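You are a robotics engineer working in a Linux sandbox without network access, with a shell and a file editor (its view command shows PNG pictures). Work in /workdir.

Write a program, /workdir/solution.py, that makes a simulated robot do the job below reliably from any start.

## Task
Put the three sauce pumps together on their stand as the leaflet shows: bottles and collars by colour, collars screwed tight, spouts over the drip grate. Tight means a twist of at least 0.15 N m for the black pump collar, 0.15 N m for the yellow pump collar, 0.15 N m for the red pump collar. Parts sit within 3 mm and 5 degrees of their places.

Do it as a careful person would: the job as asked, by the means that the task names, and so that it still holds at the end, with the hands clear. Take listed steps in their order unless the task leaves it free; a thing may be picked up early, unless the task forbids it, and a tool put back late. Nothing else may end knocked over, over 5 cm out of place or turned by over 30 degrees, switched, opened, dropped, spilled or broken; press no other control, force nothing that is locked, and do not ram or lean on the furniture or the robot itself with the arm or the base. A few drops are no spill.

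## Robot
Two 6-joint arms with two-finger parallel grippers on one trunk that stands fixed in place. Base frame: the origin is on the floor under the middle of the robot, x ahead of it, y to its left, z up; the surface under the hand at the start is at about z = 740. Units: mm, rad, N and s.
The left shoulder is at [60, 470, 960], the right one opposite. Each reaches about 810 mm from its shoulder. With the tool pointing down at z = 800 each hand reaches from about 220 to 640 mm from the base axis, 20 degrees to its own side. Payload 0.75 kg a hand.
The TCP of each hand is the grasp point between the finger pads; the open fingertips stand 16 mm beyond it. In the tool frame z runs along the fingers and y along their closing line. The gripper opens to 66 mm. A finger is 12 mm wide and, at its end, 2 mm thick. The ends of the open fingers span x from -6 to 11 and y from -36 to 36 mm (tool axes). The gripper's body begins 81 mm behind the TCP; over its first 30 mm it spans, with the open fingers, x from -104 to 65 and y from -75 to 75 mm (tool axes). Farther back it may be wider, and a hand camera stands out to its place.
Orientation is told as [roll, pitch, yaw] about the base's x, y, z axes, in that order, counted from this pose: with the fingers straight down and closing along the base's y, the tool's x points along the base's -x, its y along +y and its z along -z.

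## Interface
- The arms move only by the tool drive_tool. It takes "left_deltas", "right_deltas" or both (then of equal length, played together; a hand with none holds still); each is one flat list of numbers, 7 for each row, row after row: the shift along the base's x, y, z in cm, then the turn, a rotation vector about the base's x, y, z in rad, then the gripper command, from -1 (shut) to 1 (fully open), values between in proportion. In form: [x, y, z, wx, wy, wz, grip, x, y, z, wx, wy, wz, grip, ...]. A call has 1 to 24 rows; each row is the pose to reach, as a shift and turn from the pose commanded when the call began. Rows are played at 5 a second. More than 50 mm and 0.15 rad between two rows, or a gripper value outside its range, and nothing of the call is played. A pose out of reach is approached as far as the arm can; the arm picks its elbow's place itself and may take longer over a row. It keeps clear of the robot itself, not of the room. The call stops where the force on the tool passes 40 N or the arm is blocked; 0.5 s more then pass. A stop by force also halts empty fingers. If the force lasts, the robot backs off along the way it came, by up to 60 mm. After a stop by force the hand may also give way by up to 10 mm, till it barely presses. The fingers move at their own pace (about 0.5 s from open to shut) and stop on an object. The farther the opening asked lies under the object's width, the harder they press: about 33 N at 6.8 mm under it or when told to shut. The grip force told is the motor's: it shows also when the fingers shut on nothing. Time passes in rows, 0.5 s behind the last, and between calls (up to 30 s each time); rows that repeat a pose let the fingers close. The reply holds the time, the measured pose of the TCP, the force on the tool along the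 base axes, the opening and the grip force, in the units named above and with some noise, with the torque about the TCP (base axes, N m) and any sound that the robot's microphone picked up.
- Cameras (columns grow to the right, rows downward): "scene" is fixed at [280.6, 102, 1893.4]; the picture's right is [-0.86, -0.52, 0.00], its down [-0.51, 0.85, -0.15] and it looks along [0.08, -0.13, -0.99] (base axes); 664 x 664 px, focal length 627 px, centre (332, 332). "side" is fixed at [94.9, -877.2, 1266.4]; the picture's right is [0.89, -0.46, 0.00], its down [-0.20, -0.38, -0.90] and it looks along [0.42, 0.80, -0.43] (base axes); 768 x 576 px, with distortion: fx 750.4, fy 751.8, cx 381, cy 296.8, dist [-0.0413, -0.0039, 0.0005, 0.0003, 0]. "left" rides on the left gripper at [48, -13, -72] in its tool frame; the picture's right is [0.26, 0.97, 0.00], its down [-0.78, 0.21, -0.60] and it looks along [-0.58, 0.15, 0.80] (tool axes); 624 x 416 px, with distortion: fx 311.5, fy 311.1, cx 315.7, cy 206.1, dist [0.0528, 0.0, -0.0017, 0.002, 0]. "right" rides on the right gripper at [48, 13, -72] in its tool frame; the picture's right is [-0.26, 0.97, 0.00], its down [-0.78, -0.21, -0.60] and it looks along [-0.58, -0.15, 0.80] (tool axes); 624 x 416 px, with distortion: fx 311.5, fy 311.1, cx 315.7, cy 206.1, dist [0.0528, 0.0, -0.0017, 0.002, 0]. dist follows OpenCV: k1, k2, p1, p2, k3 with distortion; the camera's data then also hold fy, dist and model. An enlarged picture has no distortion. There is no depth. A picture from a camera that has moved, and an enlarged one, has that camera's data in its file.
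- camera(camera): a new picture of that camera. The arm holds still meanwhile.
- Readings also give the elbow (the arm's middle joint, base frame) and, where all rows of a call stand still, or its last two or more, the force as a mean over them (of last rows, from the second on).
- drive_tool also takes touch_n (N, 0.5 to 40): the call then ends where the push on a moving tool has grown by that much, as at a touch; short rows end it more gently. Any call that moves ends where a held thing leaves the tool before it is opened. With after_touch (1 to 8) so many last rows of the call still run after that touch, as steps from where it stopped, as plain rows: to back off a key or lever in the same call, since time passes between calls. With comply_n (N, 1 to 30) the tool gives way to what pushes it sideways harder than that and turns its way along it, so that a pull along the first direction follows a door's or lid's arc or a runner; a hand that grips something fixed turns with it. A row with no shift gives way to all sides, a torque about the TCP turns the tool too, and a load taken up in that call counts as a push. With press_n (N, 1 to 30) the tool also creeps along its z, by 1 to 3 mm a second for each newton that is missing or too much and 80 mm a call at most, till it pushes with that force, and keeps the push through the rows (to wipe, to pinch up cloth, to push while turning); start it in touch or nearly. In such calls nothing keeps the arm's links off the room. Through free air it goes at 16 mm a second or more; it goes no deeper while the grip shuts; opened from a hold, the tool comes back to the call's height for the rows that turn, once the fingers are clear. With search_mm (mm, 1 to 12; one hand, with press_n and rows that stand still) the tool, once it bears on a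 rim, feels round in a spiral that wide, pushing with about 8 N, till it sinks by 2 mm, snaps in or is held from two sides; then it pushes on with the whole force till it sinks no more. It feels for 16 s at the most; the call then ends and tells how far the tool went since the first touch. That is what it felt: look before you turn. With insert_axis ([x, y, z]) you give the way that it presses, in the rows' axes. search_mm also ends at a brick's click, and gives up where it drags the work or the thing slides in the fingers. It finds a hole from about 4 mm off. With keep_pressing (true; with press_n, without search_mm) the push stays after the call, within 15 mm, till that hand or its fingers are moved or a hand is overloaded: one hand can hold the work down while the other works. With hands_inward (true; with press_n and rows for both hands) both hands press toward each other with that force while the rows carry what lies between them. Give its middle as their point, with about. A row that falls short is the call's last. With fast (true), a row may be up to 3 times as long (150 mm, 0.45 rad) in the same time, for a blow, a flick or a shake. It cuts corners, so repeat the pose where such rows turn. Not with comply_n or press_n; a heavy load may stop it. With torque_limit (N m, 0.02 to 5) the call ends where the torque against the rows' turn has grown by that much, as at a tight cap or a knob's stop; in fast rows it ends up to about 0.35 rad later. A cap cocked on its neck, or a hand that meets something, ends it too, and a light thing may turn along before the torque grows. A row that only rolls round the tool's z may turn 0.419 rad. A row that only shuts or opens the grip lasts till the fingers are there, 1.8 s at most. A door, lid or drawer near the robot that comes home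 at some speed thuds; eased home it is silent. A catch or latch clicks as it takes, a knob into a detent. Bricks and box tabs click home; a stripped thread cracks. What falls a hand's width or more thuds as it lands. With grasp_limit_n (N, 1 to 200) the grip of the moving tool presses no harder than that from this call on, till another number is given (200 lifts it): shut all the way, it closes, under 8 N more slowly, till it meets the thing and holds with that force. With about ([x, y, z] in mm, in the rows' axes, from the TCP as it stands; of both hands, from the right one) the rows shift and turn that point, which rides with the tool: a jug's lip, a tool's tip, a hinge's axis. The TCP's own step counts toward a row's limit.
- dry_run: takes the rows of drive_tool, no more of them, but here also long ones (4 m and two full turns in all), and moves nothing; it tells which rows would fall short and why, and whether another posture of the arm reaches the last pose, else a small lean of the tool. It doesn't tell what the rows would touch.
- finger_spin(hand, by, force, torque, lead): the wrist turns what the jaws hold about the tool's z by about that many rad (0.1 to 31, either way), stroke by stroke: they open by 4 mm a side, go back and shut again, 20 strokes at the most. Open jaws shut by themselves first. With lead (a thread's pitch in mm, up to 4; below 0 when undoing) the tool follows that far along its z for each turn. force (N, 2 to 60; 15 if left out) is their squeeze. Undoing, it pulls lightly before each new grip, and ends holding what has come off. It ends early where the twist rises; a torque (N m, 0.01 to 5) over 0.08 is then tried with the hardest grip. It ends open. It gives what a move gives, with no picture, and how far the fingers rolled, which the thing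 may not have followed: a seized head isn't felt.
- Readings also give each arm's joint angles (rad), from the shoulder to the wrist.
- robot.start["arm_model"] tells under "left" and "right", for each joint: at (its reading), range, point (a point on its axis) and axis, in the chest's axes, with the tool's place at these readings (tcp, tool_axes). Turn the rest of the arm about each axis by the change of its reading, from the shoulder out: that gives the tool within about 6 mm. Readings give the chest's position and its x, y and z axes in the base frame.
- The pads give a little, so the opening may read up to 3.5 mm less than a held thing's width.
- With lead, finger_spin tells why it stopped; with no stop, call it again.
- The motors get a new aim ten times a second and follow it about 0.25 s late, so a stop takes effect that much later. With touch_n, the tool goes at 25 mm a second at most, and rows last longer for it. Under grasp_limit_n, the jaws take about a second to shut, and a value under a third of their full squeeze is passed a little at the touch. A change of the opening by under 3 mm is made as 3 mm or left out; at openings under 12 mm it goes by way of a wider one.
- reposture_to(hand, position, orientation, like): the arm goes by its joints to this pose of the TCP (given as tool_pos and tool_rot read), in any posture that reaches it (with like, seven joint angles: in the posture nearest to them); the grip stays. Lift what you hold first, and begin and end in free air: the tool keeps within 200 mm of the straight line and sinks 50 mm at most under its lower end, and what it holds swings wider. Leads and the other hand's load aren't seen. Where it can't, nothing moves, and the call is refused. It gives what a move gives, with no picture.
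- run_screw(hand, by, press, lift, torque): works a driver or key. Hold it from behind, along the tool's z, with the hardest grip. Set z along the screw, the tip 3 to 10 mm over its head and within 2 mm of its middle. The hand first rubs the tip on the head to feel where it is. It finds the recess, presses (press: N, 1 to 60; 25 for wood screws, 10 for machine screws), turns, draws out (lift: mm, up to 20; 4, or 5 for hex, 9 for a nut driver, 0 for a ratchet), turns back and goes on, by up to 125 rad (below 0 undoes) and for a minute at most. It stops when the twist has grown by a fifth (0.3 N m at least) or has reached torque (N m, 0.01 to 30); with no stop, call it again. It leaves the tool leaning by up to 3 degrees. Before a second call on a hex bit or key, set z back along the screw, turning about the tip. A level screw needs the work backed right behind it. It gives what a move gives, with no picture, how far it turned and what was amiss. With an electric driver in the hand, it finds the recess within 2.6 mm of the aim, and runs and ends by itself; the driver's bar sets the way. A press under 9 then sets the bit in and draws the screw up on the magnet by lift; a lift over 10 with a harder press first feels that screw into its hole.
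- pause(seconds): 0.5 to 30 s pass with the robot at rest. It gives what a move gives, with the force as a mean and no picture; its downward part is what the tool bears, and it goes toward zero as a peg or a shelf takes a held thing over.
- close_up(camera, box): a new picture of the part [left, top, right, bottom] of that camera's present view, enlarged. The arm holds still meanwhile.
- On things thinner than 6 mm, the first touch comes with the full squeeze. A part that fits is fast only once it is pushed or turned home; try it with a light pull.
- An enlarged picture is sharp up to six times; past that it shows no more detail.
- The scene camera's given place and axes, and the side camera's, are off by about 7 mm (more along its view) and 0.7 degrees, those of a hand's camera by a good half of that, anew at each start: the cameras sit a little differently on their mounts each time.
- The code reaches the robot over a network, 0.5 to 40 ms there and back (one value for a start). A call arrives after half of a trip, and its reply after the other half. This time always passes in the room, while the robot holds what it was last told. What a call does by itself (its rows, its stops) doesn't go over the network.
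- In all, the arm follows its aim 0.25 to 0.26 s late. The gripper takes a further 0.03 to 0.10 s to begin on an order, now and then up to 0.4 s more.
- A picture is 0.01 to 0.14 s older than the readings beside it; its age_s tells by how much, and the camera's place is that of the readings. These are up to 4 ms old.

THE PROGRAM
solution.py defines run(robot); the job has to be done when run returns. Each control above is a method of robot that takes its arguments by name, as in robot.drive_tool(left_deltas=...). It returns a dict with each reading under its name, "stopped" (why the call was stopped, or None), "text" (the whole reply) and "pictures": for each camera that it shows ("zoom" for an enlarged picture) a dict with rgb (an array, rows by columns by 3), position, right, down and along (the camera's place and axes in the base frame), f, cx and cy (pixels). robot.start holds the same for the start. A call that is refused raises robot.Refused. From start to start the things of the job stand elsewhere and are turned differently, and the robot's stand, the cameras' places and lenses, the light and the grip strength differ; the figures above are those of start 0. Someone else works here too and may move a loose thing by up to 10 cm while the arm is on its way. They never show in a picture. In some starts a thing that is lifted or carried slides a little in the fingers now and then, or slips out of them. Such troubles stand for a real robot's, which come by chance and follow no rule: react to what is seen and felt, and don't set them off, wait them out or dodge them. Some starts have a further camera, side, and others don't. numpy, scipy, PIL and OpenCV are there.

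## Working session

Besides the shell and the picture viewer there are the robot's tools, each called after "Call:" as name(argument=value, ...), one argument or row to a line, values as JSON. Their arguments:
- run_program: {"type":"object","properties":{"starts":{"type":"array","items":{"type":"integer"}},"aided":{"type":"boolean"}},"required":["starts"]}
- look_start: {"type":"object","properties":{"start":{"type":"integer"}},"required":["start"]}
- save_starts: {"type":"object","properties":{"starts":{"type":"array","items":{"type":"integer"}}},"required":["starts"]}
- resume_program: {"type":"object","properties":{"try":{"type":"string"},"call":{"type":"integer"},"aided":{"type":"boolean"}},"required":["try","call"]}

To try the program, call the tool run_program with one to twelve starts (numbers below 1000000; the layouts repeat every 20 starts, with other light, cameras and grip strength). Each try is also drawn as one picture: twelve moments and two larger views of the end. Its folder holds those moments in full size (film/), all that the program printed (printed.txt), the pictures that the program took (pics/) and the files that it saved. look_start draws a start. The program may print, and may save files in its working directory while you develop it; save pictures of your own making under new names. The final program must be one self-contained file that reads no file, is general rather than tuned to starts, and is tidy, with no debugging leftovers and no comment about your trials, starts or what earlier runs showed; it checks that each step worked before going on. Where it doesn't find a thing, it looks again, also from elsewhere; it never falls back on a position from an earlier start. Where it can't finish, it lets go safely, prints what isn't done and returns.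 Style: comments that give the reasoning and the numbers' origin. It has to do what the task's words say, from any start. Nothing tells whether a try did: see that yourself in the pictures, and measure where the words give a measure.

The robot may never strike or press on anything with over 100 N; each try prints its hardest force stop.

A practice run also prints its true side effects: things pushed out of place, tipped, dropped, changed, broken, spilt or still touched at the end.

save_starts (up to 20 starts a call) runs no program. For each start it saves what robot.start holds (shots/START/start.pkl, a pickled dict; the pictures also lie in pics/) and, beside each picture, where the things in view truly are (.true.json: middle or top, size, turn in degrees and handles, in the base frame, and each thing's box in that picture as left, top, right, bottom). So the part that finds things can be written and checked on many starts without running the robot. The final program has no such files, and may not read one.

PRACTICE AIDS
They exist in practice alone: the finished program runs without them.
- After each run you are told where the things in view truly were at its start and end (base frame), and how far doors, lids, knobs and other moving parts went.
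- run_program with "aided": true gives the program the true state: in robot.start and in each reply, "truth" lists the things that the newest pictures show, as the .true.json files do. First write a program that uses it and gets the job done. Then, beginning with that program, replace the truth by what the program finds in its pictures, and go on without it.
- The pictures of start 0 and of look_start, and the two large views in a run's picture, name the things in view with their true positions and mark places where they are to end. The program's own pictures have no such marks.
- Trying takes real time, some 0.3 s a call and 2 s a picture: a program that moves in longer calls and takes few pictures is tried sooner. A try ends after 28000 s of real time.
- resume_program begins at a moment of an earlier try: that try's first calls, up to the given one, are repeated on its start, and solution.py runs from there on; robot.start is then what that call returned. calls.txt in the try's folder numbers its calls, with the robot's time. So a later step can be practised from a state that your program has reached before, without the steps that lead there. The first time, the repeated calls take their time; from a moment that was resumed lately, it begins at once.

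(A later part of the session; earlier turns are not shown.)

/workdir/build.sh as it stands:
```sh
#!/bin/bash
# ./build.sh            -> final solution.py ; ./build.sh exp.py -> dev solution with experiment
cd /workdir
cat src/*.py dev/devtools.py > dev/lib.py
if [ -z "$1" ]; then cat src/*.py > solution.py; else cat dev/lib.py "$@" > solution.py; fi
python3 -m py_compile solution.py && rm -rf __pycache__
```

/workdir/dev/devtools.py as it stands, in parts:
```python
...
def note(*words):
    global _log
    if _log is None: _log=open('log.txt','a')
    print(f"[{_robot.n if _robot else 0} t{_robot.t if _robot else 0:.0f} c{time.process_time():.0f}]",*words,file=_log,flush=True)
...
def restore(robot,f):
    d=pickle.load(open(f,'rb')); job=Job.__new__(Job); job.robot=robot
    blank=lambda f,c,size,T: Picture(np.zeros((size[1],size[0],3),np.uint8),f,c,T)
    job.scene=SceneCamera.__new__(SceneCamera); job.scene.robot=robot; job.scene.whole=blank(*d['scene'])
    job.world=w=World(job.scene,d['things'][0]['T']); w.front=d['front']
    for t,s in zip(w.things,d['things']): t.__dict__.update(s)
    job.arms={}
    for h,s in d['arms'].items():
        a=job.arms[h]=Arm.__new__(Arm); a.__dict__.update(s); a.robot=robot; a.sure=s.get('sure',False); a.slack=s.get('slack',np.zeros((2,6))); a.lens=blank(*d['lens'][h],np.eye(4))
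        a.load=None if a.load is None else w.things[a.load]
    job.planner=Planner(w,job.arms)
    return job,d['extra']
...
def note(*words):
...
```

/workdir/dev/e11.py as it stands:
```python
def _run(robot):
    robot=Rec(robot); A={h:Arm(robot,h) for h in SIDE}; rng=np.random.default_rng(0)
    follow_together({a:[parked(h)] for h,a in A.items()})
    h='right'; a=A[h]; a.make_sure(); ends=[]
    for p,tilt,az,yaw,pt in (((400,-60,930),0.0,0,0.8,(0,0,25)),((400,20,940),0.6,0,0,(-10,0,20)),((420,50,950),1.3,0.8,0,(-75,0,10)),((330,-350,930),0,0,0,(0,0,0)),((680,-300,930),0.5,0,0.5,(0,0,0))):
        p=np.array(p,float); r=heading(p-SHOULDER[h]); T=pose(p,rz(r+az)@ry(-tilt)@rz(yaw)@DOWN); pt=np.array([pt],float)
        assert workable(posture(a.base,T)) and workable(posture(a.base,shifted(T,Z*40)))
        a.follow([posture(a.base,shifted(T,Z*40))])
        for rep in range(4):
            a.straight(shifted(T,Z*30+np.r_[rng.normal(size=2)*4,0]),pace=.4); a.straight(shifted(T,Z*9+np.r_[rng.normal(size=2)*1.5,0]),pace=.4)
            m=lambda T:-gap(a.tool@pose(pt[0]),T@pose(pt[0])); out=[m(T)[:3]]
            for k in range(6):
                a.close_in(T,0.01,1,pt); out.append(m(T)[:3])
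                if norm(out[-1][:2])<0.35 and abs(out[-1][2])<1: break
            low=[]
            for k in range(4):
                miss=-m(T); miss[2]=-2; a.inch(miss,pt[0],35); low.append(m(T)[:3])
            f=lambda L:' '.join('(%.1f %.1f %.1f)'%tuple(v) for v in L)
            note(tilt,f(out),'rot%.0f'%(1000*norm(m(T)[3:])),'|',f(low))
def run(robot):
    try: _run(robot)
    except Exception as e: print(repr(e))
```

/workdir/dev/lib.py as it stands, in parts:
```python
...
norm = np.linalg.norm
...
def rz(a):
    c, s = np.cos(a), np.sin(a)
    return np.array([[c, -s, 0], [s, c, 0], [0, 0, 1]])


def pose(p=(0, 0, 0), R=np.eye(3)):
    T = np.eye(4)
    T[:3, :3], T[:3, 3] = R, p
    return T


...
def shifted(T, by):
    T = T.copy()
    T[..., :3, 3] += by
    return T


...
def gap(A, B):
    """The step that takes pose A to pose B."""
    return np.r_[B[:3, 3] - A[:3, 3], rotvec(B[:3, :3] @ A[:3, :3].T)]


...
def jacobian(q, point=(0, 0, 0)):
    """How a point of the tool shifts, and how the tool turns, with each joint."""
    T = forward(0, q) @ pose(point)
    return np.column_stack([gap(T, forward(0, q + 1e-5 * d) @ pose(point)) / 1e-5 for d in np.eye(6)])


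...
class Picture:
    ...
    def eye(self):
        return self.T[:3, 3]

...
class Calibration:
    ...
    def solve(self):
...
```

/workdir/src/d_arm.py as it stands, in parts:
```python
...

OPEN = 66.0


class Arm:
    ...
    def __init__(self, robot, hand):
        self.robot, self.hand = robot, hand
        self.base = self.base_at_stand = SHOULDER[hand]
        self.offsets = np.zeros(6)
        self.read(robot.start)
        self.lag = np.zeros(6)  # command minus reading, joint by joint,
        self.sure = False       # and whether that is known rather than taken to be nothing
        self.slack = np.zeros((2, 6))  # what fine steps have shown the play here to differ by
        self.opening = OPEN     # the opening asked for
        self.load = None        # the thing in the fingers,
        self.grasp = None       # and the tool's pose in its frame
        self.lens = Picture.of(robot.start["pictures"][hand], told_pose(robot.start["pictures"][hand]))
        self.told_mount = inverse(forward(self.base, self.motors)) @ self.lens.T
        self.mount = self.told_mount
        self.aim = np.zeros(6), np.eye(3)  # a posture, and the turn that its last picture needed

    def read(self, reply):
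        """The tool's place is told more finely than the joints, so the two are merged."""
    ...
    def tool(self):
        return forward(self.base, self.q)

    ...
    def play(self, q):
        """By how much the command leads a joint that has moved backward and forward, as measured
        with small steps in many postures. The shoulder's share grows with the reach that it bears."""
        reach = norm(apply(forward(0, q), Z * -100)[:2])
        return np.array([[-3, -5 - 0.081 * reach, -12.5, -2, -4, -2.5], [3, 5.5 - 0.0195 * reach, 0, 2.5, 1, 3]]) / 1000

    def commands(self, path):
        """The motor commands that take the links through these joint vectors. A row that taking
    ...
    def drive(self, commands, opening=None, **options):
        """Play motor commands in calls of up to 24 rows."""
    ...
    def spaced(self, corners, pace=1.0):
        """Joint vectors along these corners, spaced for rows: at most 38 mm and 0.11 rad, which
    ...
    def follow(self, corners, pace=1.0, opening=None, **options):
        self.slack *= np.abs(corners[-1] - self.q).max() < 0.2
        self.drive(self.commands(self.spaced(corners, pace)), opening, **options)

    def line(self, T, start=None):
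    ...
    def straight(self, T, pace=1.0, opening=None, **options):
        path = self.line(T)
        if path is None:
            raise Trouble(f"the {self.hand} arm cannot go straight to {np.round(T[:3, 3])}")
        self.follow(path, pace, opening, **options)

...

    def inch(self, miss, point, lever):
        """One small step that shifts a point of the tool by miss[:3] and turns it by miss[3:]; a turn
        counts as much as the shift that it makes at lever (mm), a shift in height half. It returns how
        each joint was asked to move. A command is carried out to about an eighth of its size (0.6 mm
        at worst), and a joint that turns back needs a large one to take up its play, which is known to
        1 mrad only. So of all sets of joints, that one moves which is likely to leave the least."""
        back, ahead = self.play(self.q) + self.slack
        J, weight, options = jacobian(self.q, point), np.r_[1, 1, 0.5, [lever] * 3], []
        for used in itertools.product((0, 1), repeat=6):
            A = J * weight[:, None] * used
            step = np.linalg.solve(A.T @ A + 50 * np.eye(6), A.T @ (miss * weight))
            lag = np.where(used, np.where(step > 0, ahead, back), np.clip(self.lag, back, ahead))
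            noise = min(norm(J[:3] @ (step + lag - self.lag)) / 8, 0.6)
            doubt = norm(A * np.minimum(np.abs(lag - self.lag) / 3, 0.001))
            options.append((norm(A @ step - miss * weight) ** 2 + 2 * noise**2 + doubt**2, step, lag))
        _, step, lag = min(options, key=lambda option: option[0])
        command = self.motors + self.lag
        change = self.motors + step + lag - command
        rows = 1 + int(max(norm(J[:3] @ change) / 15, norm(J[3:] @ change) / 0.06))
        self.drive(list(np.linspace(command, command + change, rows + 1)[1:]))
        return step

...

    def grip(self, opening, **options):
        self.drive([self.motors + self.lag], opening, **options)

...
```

```bash
cd /workdir; cut -d']' -f2- runs/030_start5/log.txt
```

```text
 zero sd [1.81 2.25 1.05 0.41 0.37 0.2  0.21 0.19 0.48 0.45 1.22 0.56] diff [ 0.18 -0.26 -0.05  0.29 -0.11  0.05]
      Fx [-6 -5 -1 -1  0 -1 -1  0  0  0  1  0  0  0  1  0  1  1  1  1]
 z.01 sd [0.5  0.56 0.32 0.47 0.4  0.16 0.22 0.27 0.41 0.43 0.51 0.43] diff [ 0.09  0.14  0.12 -0.13 -0.14  0.03]
      Fx [3 2 2 3 3 2 2 2 2 1 1 1 2 2 1 2 2 1 2 2]
 z.1 sd [1.5  2.26 1.09 0.5  0.36 0.2  0.08 0.39 0.79 0.05 1.31 0.08] diff [ 0.18  0.57 -0.5  -0.07 -0.19 -0.13]
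      Fx [-4 -4 -4 -4 -1 -1 -1 -1  0 -1 -1  0 -1  0  0  0  0  0  0 -3]
 z.3 sd [2.09 2.48 1.55 0.64 0.48 0.12 0.11 0.42 0.8  0.05 1.38 0.23] diff [-0.58 -0.54 -0.51  0.24  0.11 -0.05]
      Fx [-4 -4 -4 -3 -3 -4 -3 -2 -7 -6 -6 -3 -2  0  0  0 -1 -1  0  0]
 z1 sd [1.62 2.12 1.01 1.24 0.94 0.23 0.19 0.31 0.49 0.43 1.54 0.17] diff [-1.98 -2.21 -1.78  1.39 -0.87  0.  ]
      Fx [ 0  2  2  1 -3  6  1  3  0  2  0  3  2  2 -1  0 -2 -1  0  1]
 z2 sd [2.24 2.82 1.37 0.95 0.74 0.15 0.08 0.26 0.8  0.27 2.02 0.4 ] diff [-3.36 -3.89 -3.93  3.01 -2.61 -0.14]
      Fx [-1  2 -3  3 -4  1  3  3 -1  7  2  6 -3  1 -1  3  3  1  1  4]
 z4 sd [1.76 2.47 0.91 0.28 0.27 0.24 0.32 0.45 1.52 0.98 2.29 0.44] diff [-7.81 -8.99 -6.76  4.37 -3.45  0.  ]
      Fx [-2  6 -4  5 -2  5  0  7 -3  3 -5  6 -5  2 -1  5 -7  4 -5  3]
 z2x4 sd [2.56 3.1  1.74 0.73 0.62 0.23 0.31 0.35 0.78 0.69 1.11 0.95] diff [-4.77 -5.38 -4.45  3.54 -2.95 -0.09]
      Fx [-2 -1  0  2 -4  1  0  5  0  0 -5  2 -6  3 -6  0 -5  7  2  4]
 r.1 sd [1.8  2.43 1.11 0.64 0.37 0.23 0.15 0.3  0.69 0.31 1.3  0.22] diff [ 0.56  0.86  0.78 -0.04  0.18  0.16]
      Fx [-4 -2 -3 -2 -2 -2 -1 -1 -2 -2 -1 -2 -2 -1  2  2  2 -5 -2 -1]
 r1 sd [2.68 3.49 2.12 1.01 0.71 0.14 0.17 0.45 0.82 0.24 1.   0.49] diff [-0.62 -0.4  -0.78  0.01 -0.22  0.04]
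      Fx [-6 -6 -4 -3 -3 -3 -4 -3 -4 -3 -5 -4 -6 -5 -4 -1  3  2  2  2]
 r4 sd [2.21 2.68 1.61 0.82 0.63 0.27 0.21 0.31 0.6  0.64 0.85 0.39] diff [ 0.28 -0.11  0.2  -0.03  0.05 -0.02]
      Fx [ 2  0  0  0  1  0  1  0  0 -1 -1 -2 -1 -1 -1  6  6  0 -1 -1]
```

```bash
cd /workdir; python3 - <<'E'
p='src/d_arm.py'; s=open(p).read()
s=s.replace('''        self.slack = np.zeros((2, 6))  # what fine steps have shown the play here to differ by
''','''        self.way = np.zeros(6)  # the side to which each joint's play is taken up
''')
s=s.replace('''        self.slack *= np.abs(corners[-1] - self.q).max() < 0.2
''','')
s=s.replace('''        self.drive(self.commands(self.spaced(corners, pace)), opening, **options)
''','''        path = [self.q, *self.spaced(corners, pace)]
        self.way = np.sign(path[-1] - path[-2]) * (np.abs(path[-1] - path[-2]) > 0.001)
        self.drive(self.commands(path[1:]), opening, **options)
''')
a=s.index('    def inch(self'); b=s.index('    def grip(')
s=s[:a]+'''    def inch(self, shift, point):
        """A small step of a point of the tool. A joint that goes on its way just gets its share;
        one that turns back has its play taken up first, if that gains 0.2 mm or more."""
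        J = jacobian(self.q, point) * np.r_[1, 1, 1, 100, 100, 100][:, None]
        step = np.linalg.solve(J.T @ J + 10 * np.eye(6), J.T @ (shift * [1, 1, 1, 100, 100, 100]))
        turning = (np.sign(step) != self.way) & (np.abs(step) * norm(J, axis=0) > 0.2)
        back, ahead = self.play(self.q)
        change = step + turning * (np.where(step > 0, ahead, back) - self.lag)
        self.way = np.where(turning, np.sign(step), self.way)
        rows = 1 + int(norm(J @ change) / 12)
        self.drive(list(self.motors + self.lag + np.linspace(0, 1, rows + 1)[1:, None] * change))

    def close_in(self, T, point=(0, 0, 0), way=-Z, stride=2.5):
        """Inch along a way till the tool is at T, steering a point of it onto the line that leads there.
        Each call is carried out to about 0.4 mm, anew every time, so only part of a miss is corrected.
        It ends early where something holds the tool back by 3 mm, which takes about 6 N."""
        behind = 0
        for _ in range(60):
            before = self.tool @ pose(point)
            miss = gap(before, T @ pose(point))
            left = miss[:3] @ way
            if left < 0.7 or behind > 3:
                break
            aside, forth = miss[:3] - left * way, min(left, stride)
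            turn = miss[3:] * np.clip(norm(miss[3:]) / 0.015, 0, 0.7)
            self.inch(np.r_[aside * np.clip(norm(aside) / 1.5, 0.5, 0.85) + forth * way, turn], point)
            behind = 0.8 * max(behind, 0) + forth - gap(before, self.tool @ pose(point))[:3] @ way
            TRACE.append(-gap(self.tool @ pose(point), T @ pose(point)))
        return left

'''+s[b:]
s=s.replace("OPEN = 66.0\n","OPEN = 66.0\nTRACE = []\n")
open(p,'w').write(s)
p='dev/devtools.py'; s=open(p).read()
s=s.replace("a.slack=s.get('slack',np.zeros((2,6)));","a.way=s.get('way',np.zeros(6));")
open(p,'w').write(s)
p='dev/e11.py'; s=open(p).read()
a=s.index("            a.straight(shifted(T,Z*30+"); b=s.index("def run(robot)")
s=s[:a]+'''            a.straight(shifted(T,Z*30+np.r_[rng.normal(size=2)*4,0]),pace=.4); a.straight(shifted(T,Z*12+np.r_[rng.normal(size=2)*1.5,0]),pace=.4)
            TRACE.clear(); TRACE.append(-gap(a.tool@pose(pt[0]),T@pose(pt[0]))); a.close_in(shifted(T,Z*-4),pt[0],stride=2)
            R=rz(r); out=[v[:3]@R for v in TRACE]; ends+=out[-4:]
            f=lambda L:' '.join('(%.1f %.1f %.1f)'%tuple(v) for v in L)
            note(tilt,f(out),'rot%.0f'%(1000*norm(TRACE[-1][3:])))
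        note('rms',np.sqrt(np.mean(np.square(ends),0))); ends=[]
'''+s[b:]
open(p,'w').write(s)
E
./build.sh dev/e11.py
```

```text
(no output)
```

Call:
run_program(
  starts=[5],
  aided=true,
)

```text
start 5: the program ran to its end; ended at 187 s after 184 calls; force stops 0; side effects: none; picture: runs/031_start5/film.png
truly, at the start (base frame, mm): sauce stand middle [497.0, -22.0, 757.0], turned -91.0 degrees; black sauce bottle middle [651.0, 333.0, 795.0], turned -136.0 degrees; pump barrel middle [605.0, -419.0, 758.0], turned 22.0 degrees; pump spring middle [336.0, -131.0, 751.0], turned 105.0 degrees; pump head middle [494.0, -397.0, 775.0], turned -168.0 degrees; yellow sauce bottle middle [609.0, 223.0, 799.0], turned 4.0 degrees; pump barrel middle [644.0, -335.0, 749.0], turned -2.0 degrees; pump spring middle [502.0, -185.0, 759.0], turned 91.0 degrees; pump head middle [397.0, -405.0, 757.0], turned -82.0 degrees; red sauce bottle middle [558.0, 398.0, 799.0], turned -89.0 degrees; pump barrel middle [641.0, -255.0, 753.0], turned 103.0 degrees; pump spring middle [444.0, -262.0, 759.0], turned -35.0 degrees; pump head middle [362.0, -183.0, 753.0], turned -116.0 degrees; drip gutter middle [404.0, 311.0, 756.0], turned -89.0 degrees; drip grate middle [337.0, 311.0, 758.0], turned -89.0 degrees; black pump collar middle [478.0, 248.0, 760.0], turned -176.0 degrees
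truly, at the end (base frame, mm): sauce stand middle [497.0, -22.0, 757.0], turned -91.0 degrees; black sauce bottle middle [651.0, 333.0, 795.0], turned -136.0 degrees; pump barrel middle [605.0, -419.0, 758.0], turned 22.0 degrees; pump spring middle [336.0, -131.0, 751.0], turned 105.0 degrees; pump head middle [494.0, -397.0, 775.0], turned -168.0 degrees; yellow sauce bottle middle [609.0, 223.0, 799.0], turned 4.0 degrees; pump barrel middle [644.0, -335.0, 749.0], turned -2.0 degrees; pump spring middle [502.0, -185.0, 759.0], turned 91.0 degrees; pump head middle [397.0, -405.0, 757.0], turned -82.0 degrees; red sauce bottle middle [558.0, 398.0, 799.0], turned -89.0 degrees; pump barrel middle [641.0, -255.0, 753.0], turned 103.0 degrees; pump spring middle [444.0, -262.0, 759.0], turned -35.0 degrees; pump head middle [362.0, -183.0, 753.0], turned -116.0 degrees; drip gutter middle [404.0, 311.0, 756.0], turned -89.0 degrees; drip grate middle [337.0, 311.0, 758.0], turned -89.0 degrees; black pump collar middle [478.0, 248.0, 760.0], turned -176.0 degrees
```

```bash
cd /workdir; cut -d']' -f2- runs/031_start5/log.txt
```

```text
 0.0 (1.5 -0.4 12.7) (-1.2 -0.3 8.5) (0.1 0.5 9.0) (-0.6 -0.2 6.4) (0.3 -0.5 5.6) (0.8 -0.6 4.1) (0.2 -0.3 2.3) (-0.4 1.9 -1.9) rot2
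 0.0 (3.1 -1.0 11.7) (-0.4 0.8 11.0) (-0.4 1.5 10.0) (0.5 -0.2 9.6) (0.3 -0.3 8.6) (0.4 -0.1 5.8) (0.1 -0.0 4.5) (-0.5 0.6 1.8) (0.0 0.2 0.6) rot3
 0.0 (2.6 0.1 16.7) (0.5 0.4 16.3) (0.6 0.1 13.8) (0.9 0.1 13.5) (0.3 0.2 12.4) (-0.1 0.0 9.5) (-1.1 0.7 1.9) (-1.2 0.3 1.5) (-1.5 -0.5 -2.7) rot10
 0.0 (-2.2 0.6 12.6) (-0.9 -0.3 13.4) (0.1 -0.4 11.1) (1.2 -1.1 10.1) (-0.1 0.3 7.6) (-1.2 1.5 2.5) (-0.6 0.9 -0.4) rot5
 rms [0.77 0.78 4.9 ]
 0.6 (-0.1 2.5 11.6) (-0.3 1.5 12.5) (0.5 0.0 10.4) (0.6 -0.8 8.9) (-0.5 0.7 6.5) (-0.9 1.1 4.6) (-0.9 -0.2 0.5) rot7
 0.6 (-1.2 0.7 14.8) (0.5 -1.2 19.3) (0.5 0.2 16.1) (0.2 -0.1 12.2) (-0.7 0.4 9.6) (-0.3 0.3 7.9) (0.6 -0.2 6.6) (-0.2 -0.2 4.0) (-0.3 0.1 2.8) (-0.5 0.2 -0.1) rot2
 0.6 (-1.9 0.0 16.9) (0.3 0.1 19.1) (0.5 0.1 17.1) (0.2 0.3 15.6) (0.2 -0.7 14.2) (-0.7 -1.0 11.6) (-0.9 -0.4 8.8) (-0.4 -0.1 6.5) (-0.7 0.6 3.2) (-0.8 0.6 -0.7) rot8
 0.6 (-1.4 1.7 13.2) (1.2 0.3 17.4) (-0.6 0.4 13.4) (-1.0 -0.4 11.2) (-0.2 0.0 7.4) (0.6 0.2 7.6) (0.2 0.4 6.1) (0.8 0.2 4.6) (-0.1 -0.3 1.9) (0.2 -0.4 -0.4) rot2
 rms [0.61 0.49 5.02]
 1.3 (1.2 0.0 11.6) (0.4 -0.4 13.3) (0.2 -0.2 12.0) (-0.8 -0.1 9.9) (0.0 -0.7 8.8) (-0.5 -0.5 5.6) (-0.2 -0.7 4.6) (0.3 -0.5 2.4) (0.2 -0.6 0.6) rot3
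 1.3 (1.5 1.3 12.5) (0.5 0.7 14.9) (-0.0 0.0 11.2) (0.5 -0.8 8.7) (0.3 -0.7 7.4) (-0.2 0.1 5.9) (-0.2 0.0 4.2) (-0.3 0.5 2.8) (0.2 -0.7 -2.7) rot9
 1.3 (2.0 -1.5 10.2) (0.9 -1.1 13.6) (-0.2 0.1 11.2) (0.2 0.5 8.6) (0.1 -0.9 6.0) (-0.1 -0.9 6.2) (0.2 -0.4 1.4) (-0.5 0.2 -0.7) rot6
 1.3 (3.5 -2.0 12.1) (-0.5 -0.3 15.7) (-1.1 0.1 14.8) (-1.0 0.9 11.3) (0.5 0.3 6.3) (-0.6 0.2 4.4) (-0.5 -0.2 0.7) (0.1 -0.2 0.4) rot4
 rms [0.32 0.51 4.05]
 0 (0.2 -2.4 11.3) (-0.2 -0.1 14.0) (-0.4 -0.2 11.7) (0.3 -0.0 10.4) (-0.4 -0.2 8.4) (0.2 0.0 6.8) (-0.0 -0.1 4.2) (-0.2 -0.2 2.6) (-0.0 -0.1 0.2) rot4
 0 (-1.7 2.7 13.2) (-1.3 -0.1 14.5) (-0.1 0.0 12.7) (0.0 0.1 9.3) (-0.5 -0.1 7.9) (0.4 -0.4 5.4) (-0.1 -0.2 2.9) (-0.1 -0.4 1.9) (-0.5 -0.1 0.2) rot7
 0 (-1.6 -0.3 12.7) (-1.8 -0.3 14.6) (-0.3 -0.3 12.7) (-0.7 -0.4 10.8) (-0.4 -0.1 8.1) (-0.4 -0.2 5.8) (0.0 -0.1 4.1) (-0.0 -0.1 1.6) (-0.0 0.1 0.4) rot4
 0 (1.6 -1.7 13.1) (1.1 0.4 14.9) (-0.1 0.5 12.3) (-0.6 0.4 9.5) (0.3 0.3 7.4) (-0.0 -0.1 5.4) (0.6 -0.2 4.1) (0.4 -0.2 2.4) (0.2 -0.2 1.1) (-0.7 -0.4 -0.5) rot2
 rms [0.33 0.22 3.44]
 0.5 (1.7 1.0 12.0) (-0.0 -0.9 19.7) rot9
 0.5 (-0.9 0.4 9.8) (-1.0 0.9 11.5) (-0.8 -0.3 7.4) (0.7 -1.5 10.5) rot8
 0.5 (0.6 -3.1 9.9) (-0.2 -0.8 14.9) rot2
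 0.5 (-0.0 3.3 12.0) (0.7 1.0 13.2) (-0.9 -0.2 8.0) (-0.6 -0.4 6.1) (-1.2 -0.1 3.3) (-1.2 -0.1 -0.1) rot12
 rms [ 0.92  1.14 10.64]
```

```bash
cd /workdir && ls src dev && wc -l src/*.py && cat build.sh
```

```text
dev:
__pycache__
an1.py
an10.py
an11.py
an12.py
an13.py
an14.py
an15.py
an16.py
an17.py
an18.py
an19.py
an2.py
an20.py
an21.py
an22.py
an23.py
an24.py
an3.py
an30.py
an31.py
an32.py
an33.py
an4.py
an5.py
an6.py
an7.py
an8.py
an9.py
devtools.py
dims.py
e1.py
e10.py
e11.py
e12.py
e2.py
e3.py
e4.py
e5.py
e6.py
e7.py
e8.py
e9.py
j1.py
j2.py
kin.py
lib.py
m1.py
m2.py
m3.py
m4.py
m5.py
m6.py
m7.py
p1.py
p2.py
p3.py
r1.py
r2.py
resume.txt
sh.py
v1.py
x1.py
x2.py
x3.py

src:
a_geometry.py
b_shapes.py
b_things.py
c_vision.py
d_arm.py
e_calibration.py
f_world.py
g_planning.py
h_handling.py
i_fitting.py
   180 src/a_geometry.py
   146 src/b_shapes.py
   112 src/b_things.py
   351 src/c_vision.py
   241 src/d_arm.py
   175 src/e_calibration.py
   182 src/f_world.py
   218 src/g_planning.py
   209 src/h_handling.py
   217 src/i_fitting.py
  2031 total
#!/bin/bash
# ./build.sh            -> final solution.py ; ./build.sh exp.py -> dev solution with experiment
cd /workdir
cat src/*.py dev/devtools.py > dev/lib.py
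if [ -z "$1" ]; then cat src/*.py > solution.py; else cat dev/lib.py "$@" > solution.py; fi
python3 -m py_compile solution.py && rm -rf __pycache__
```

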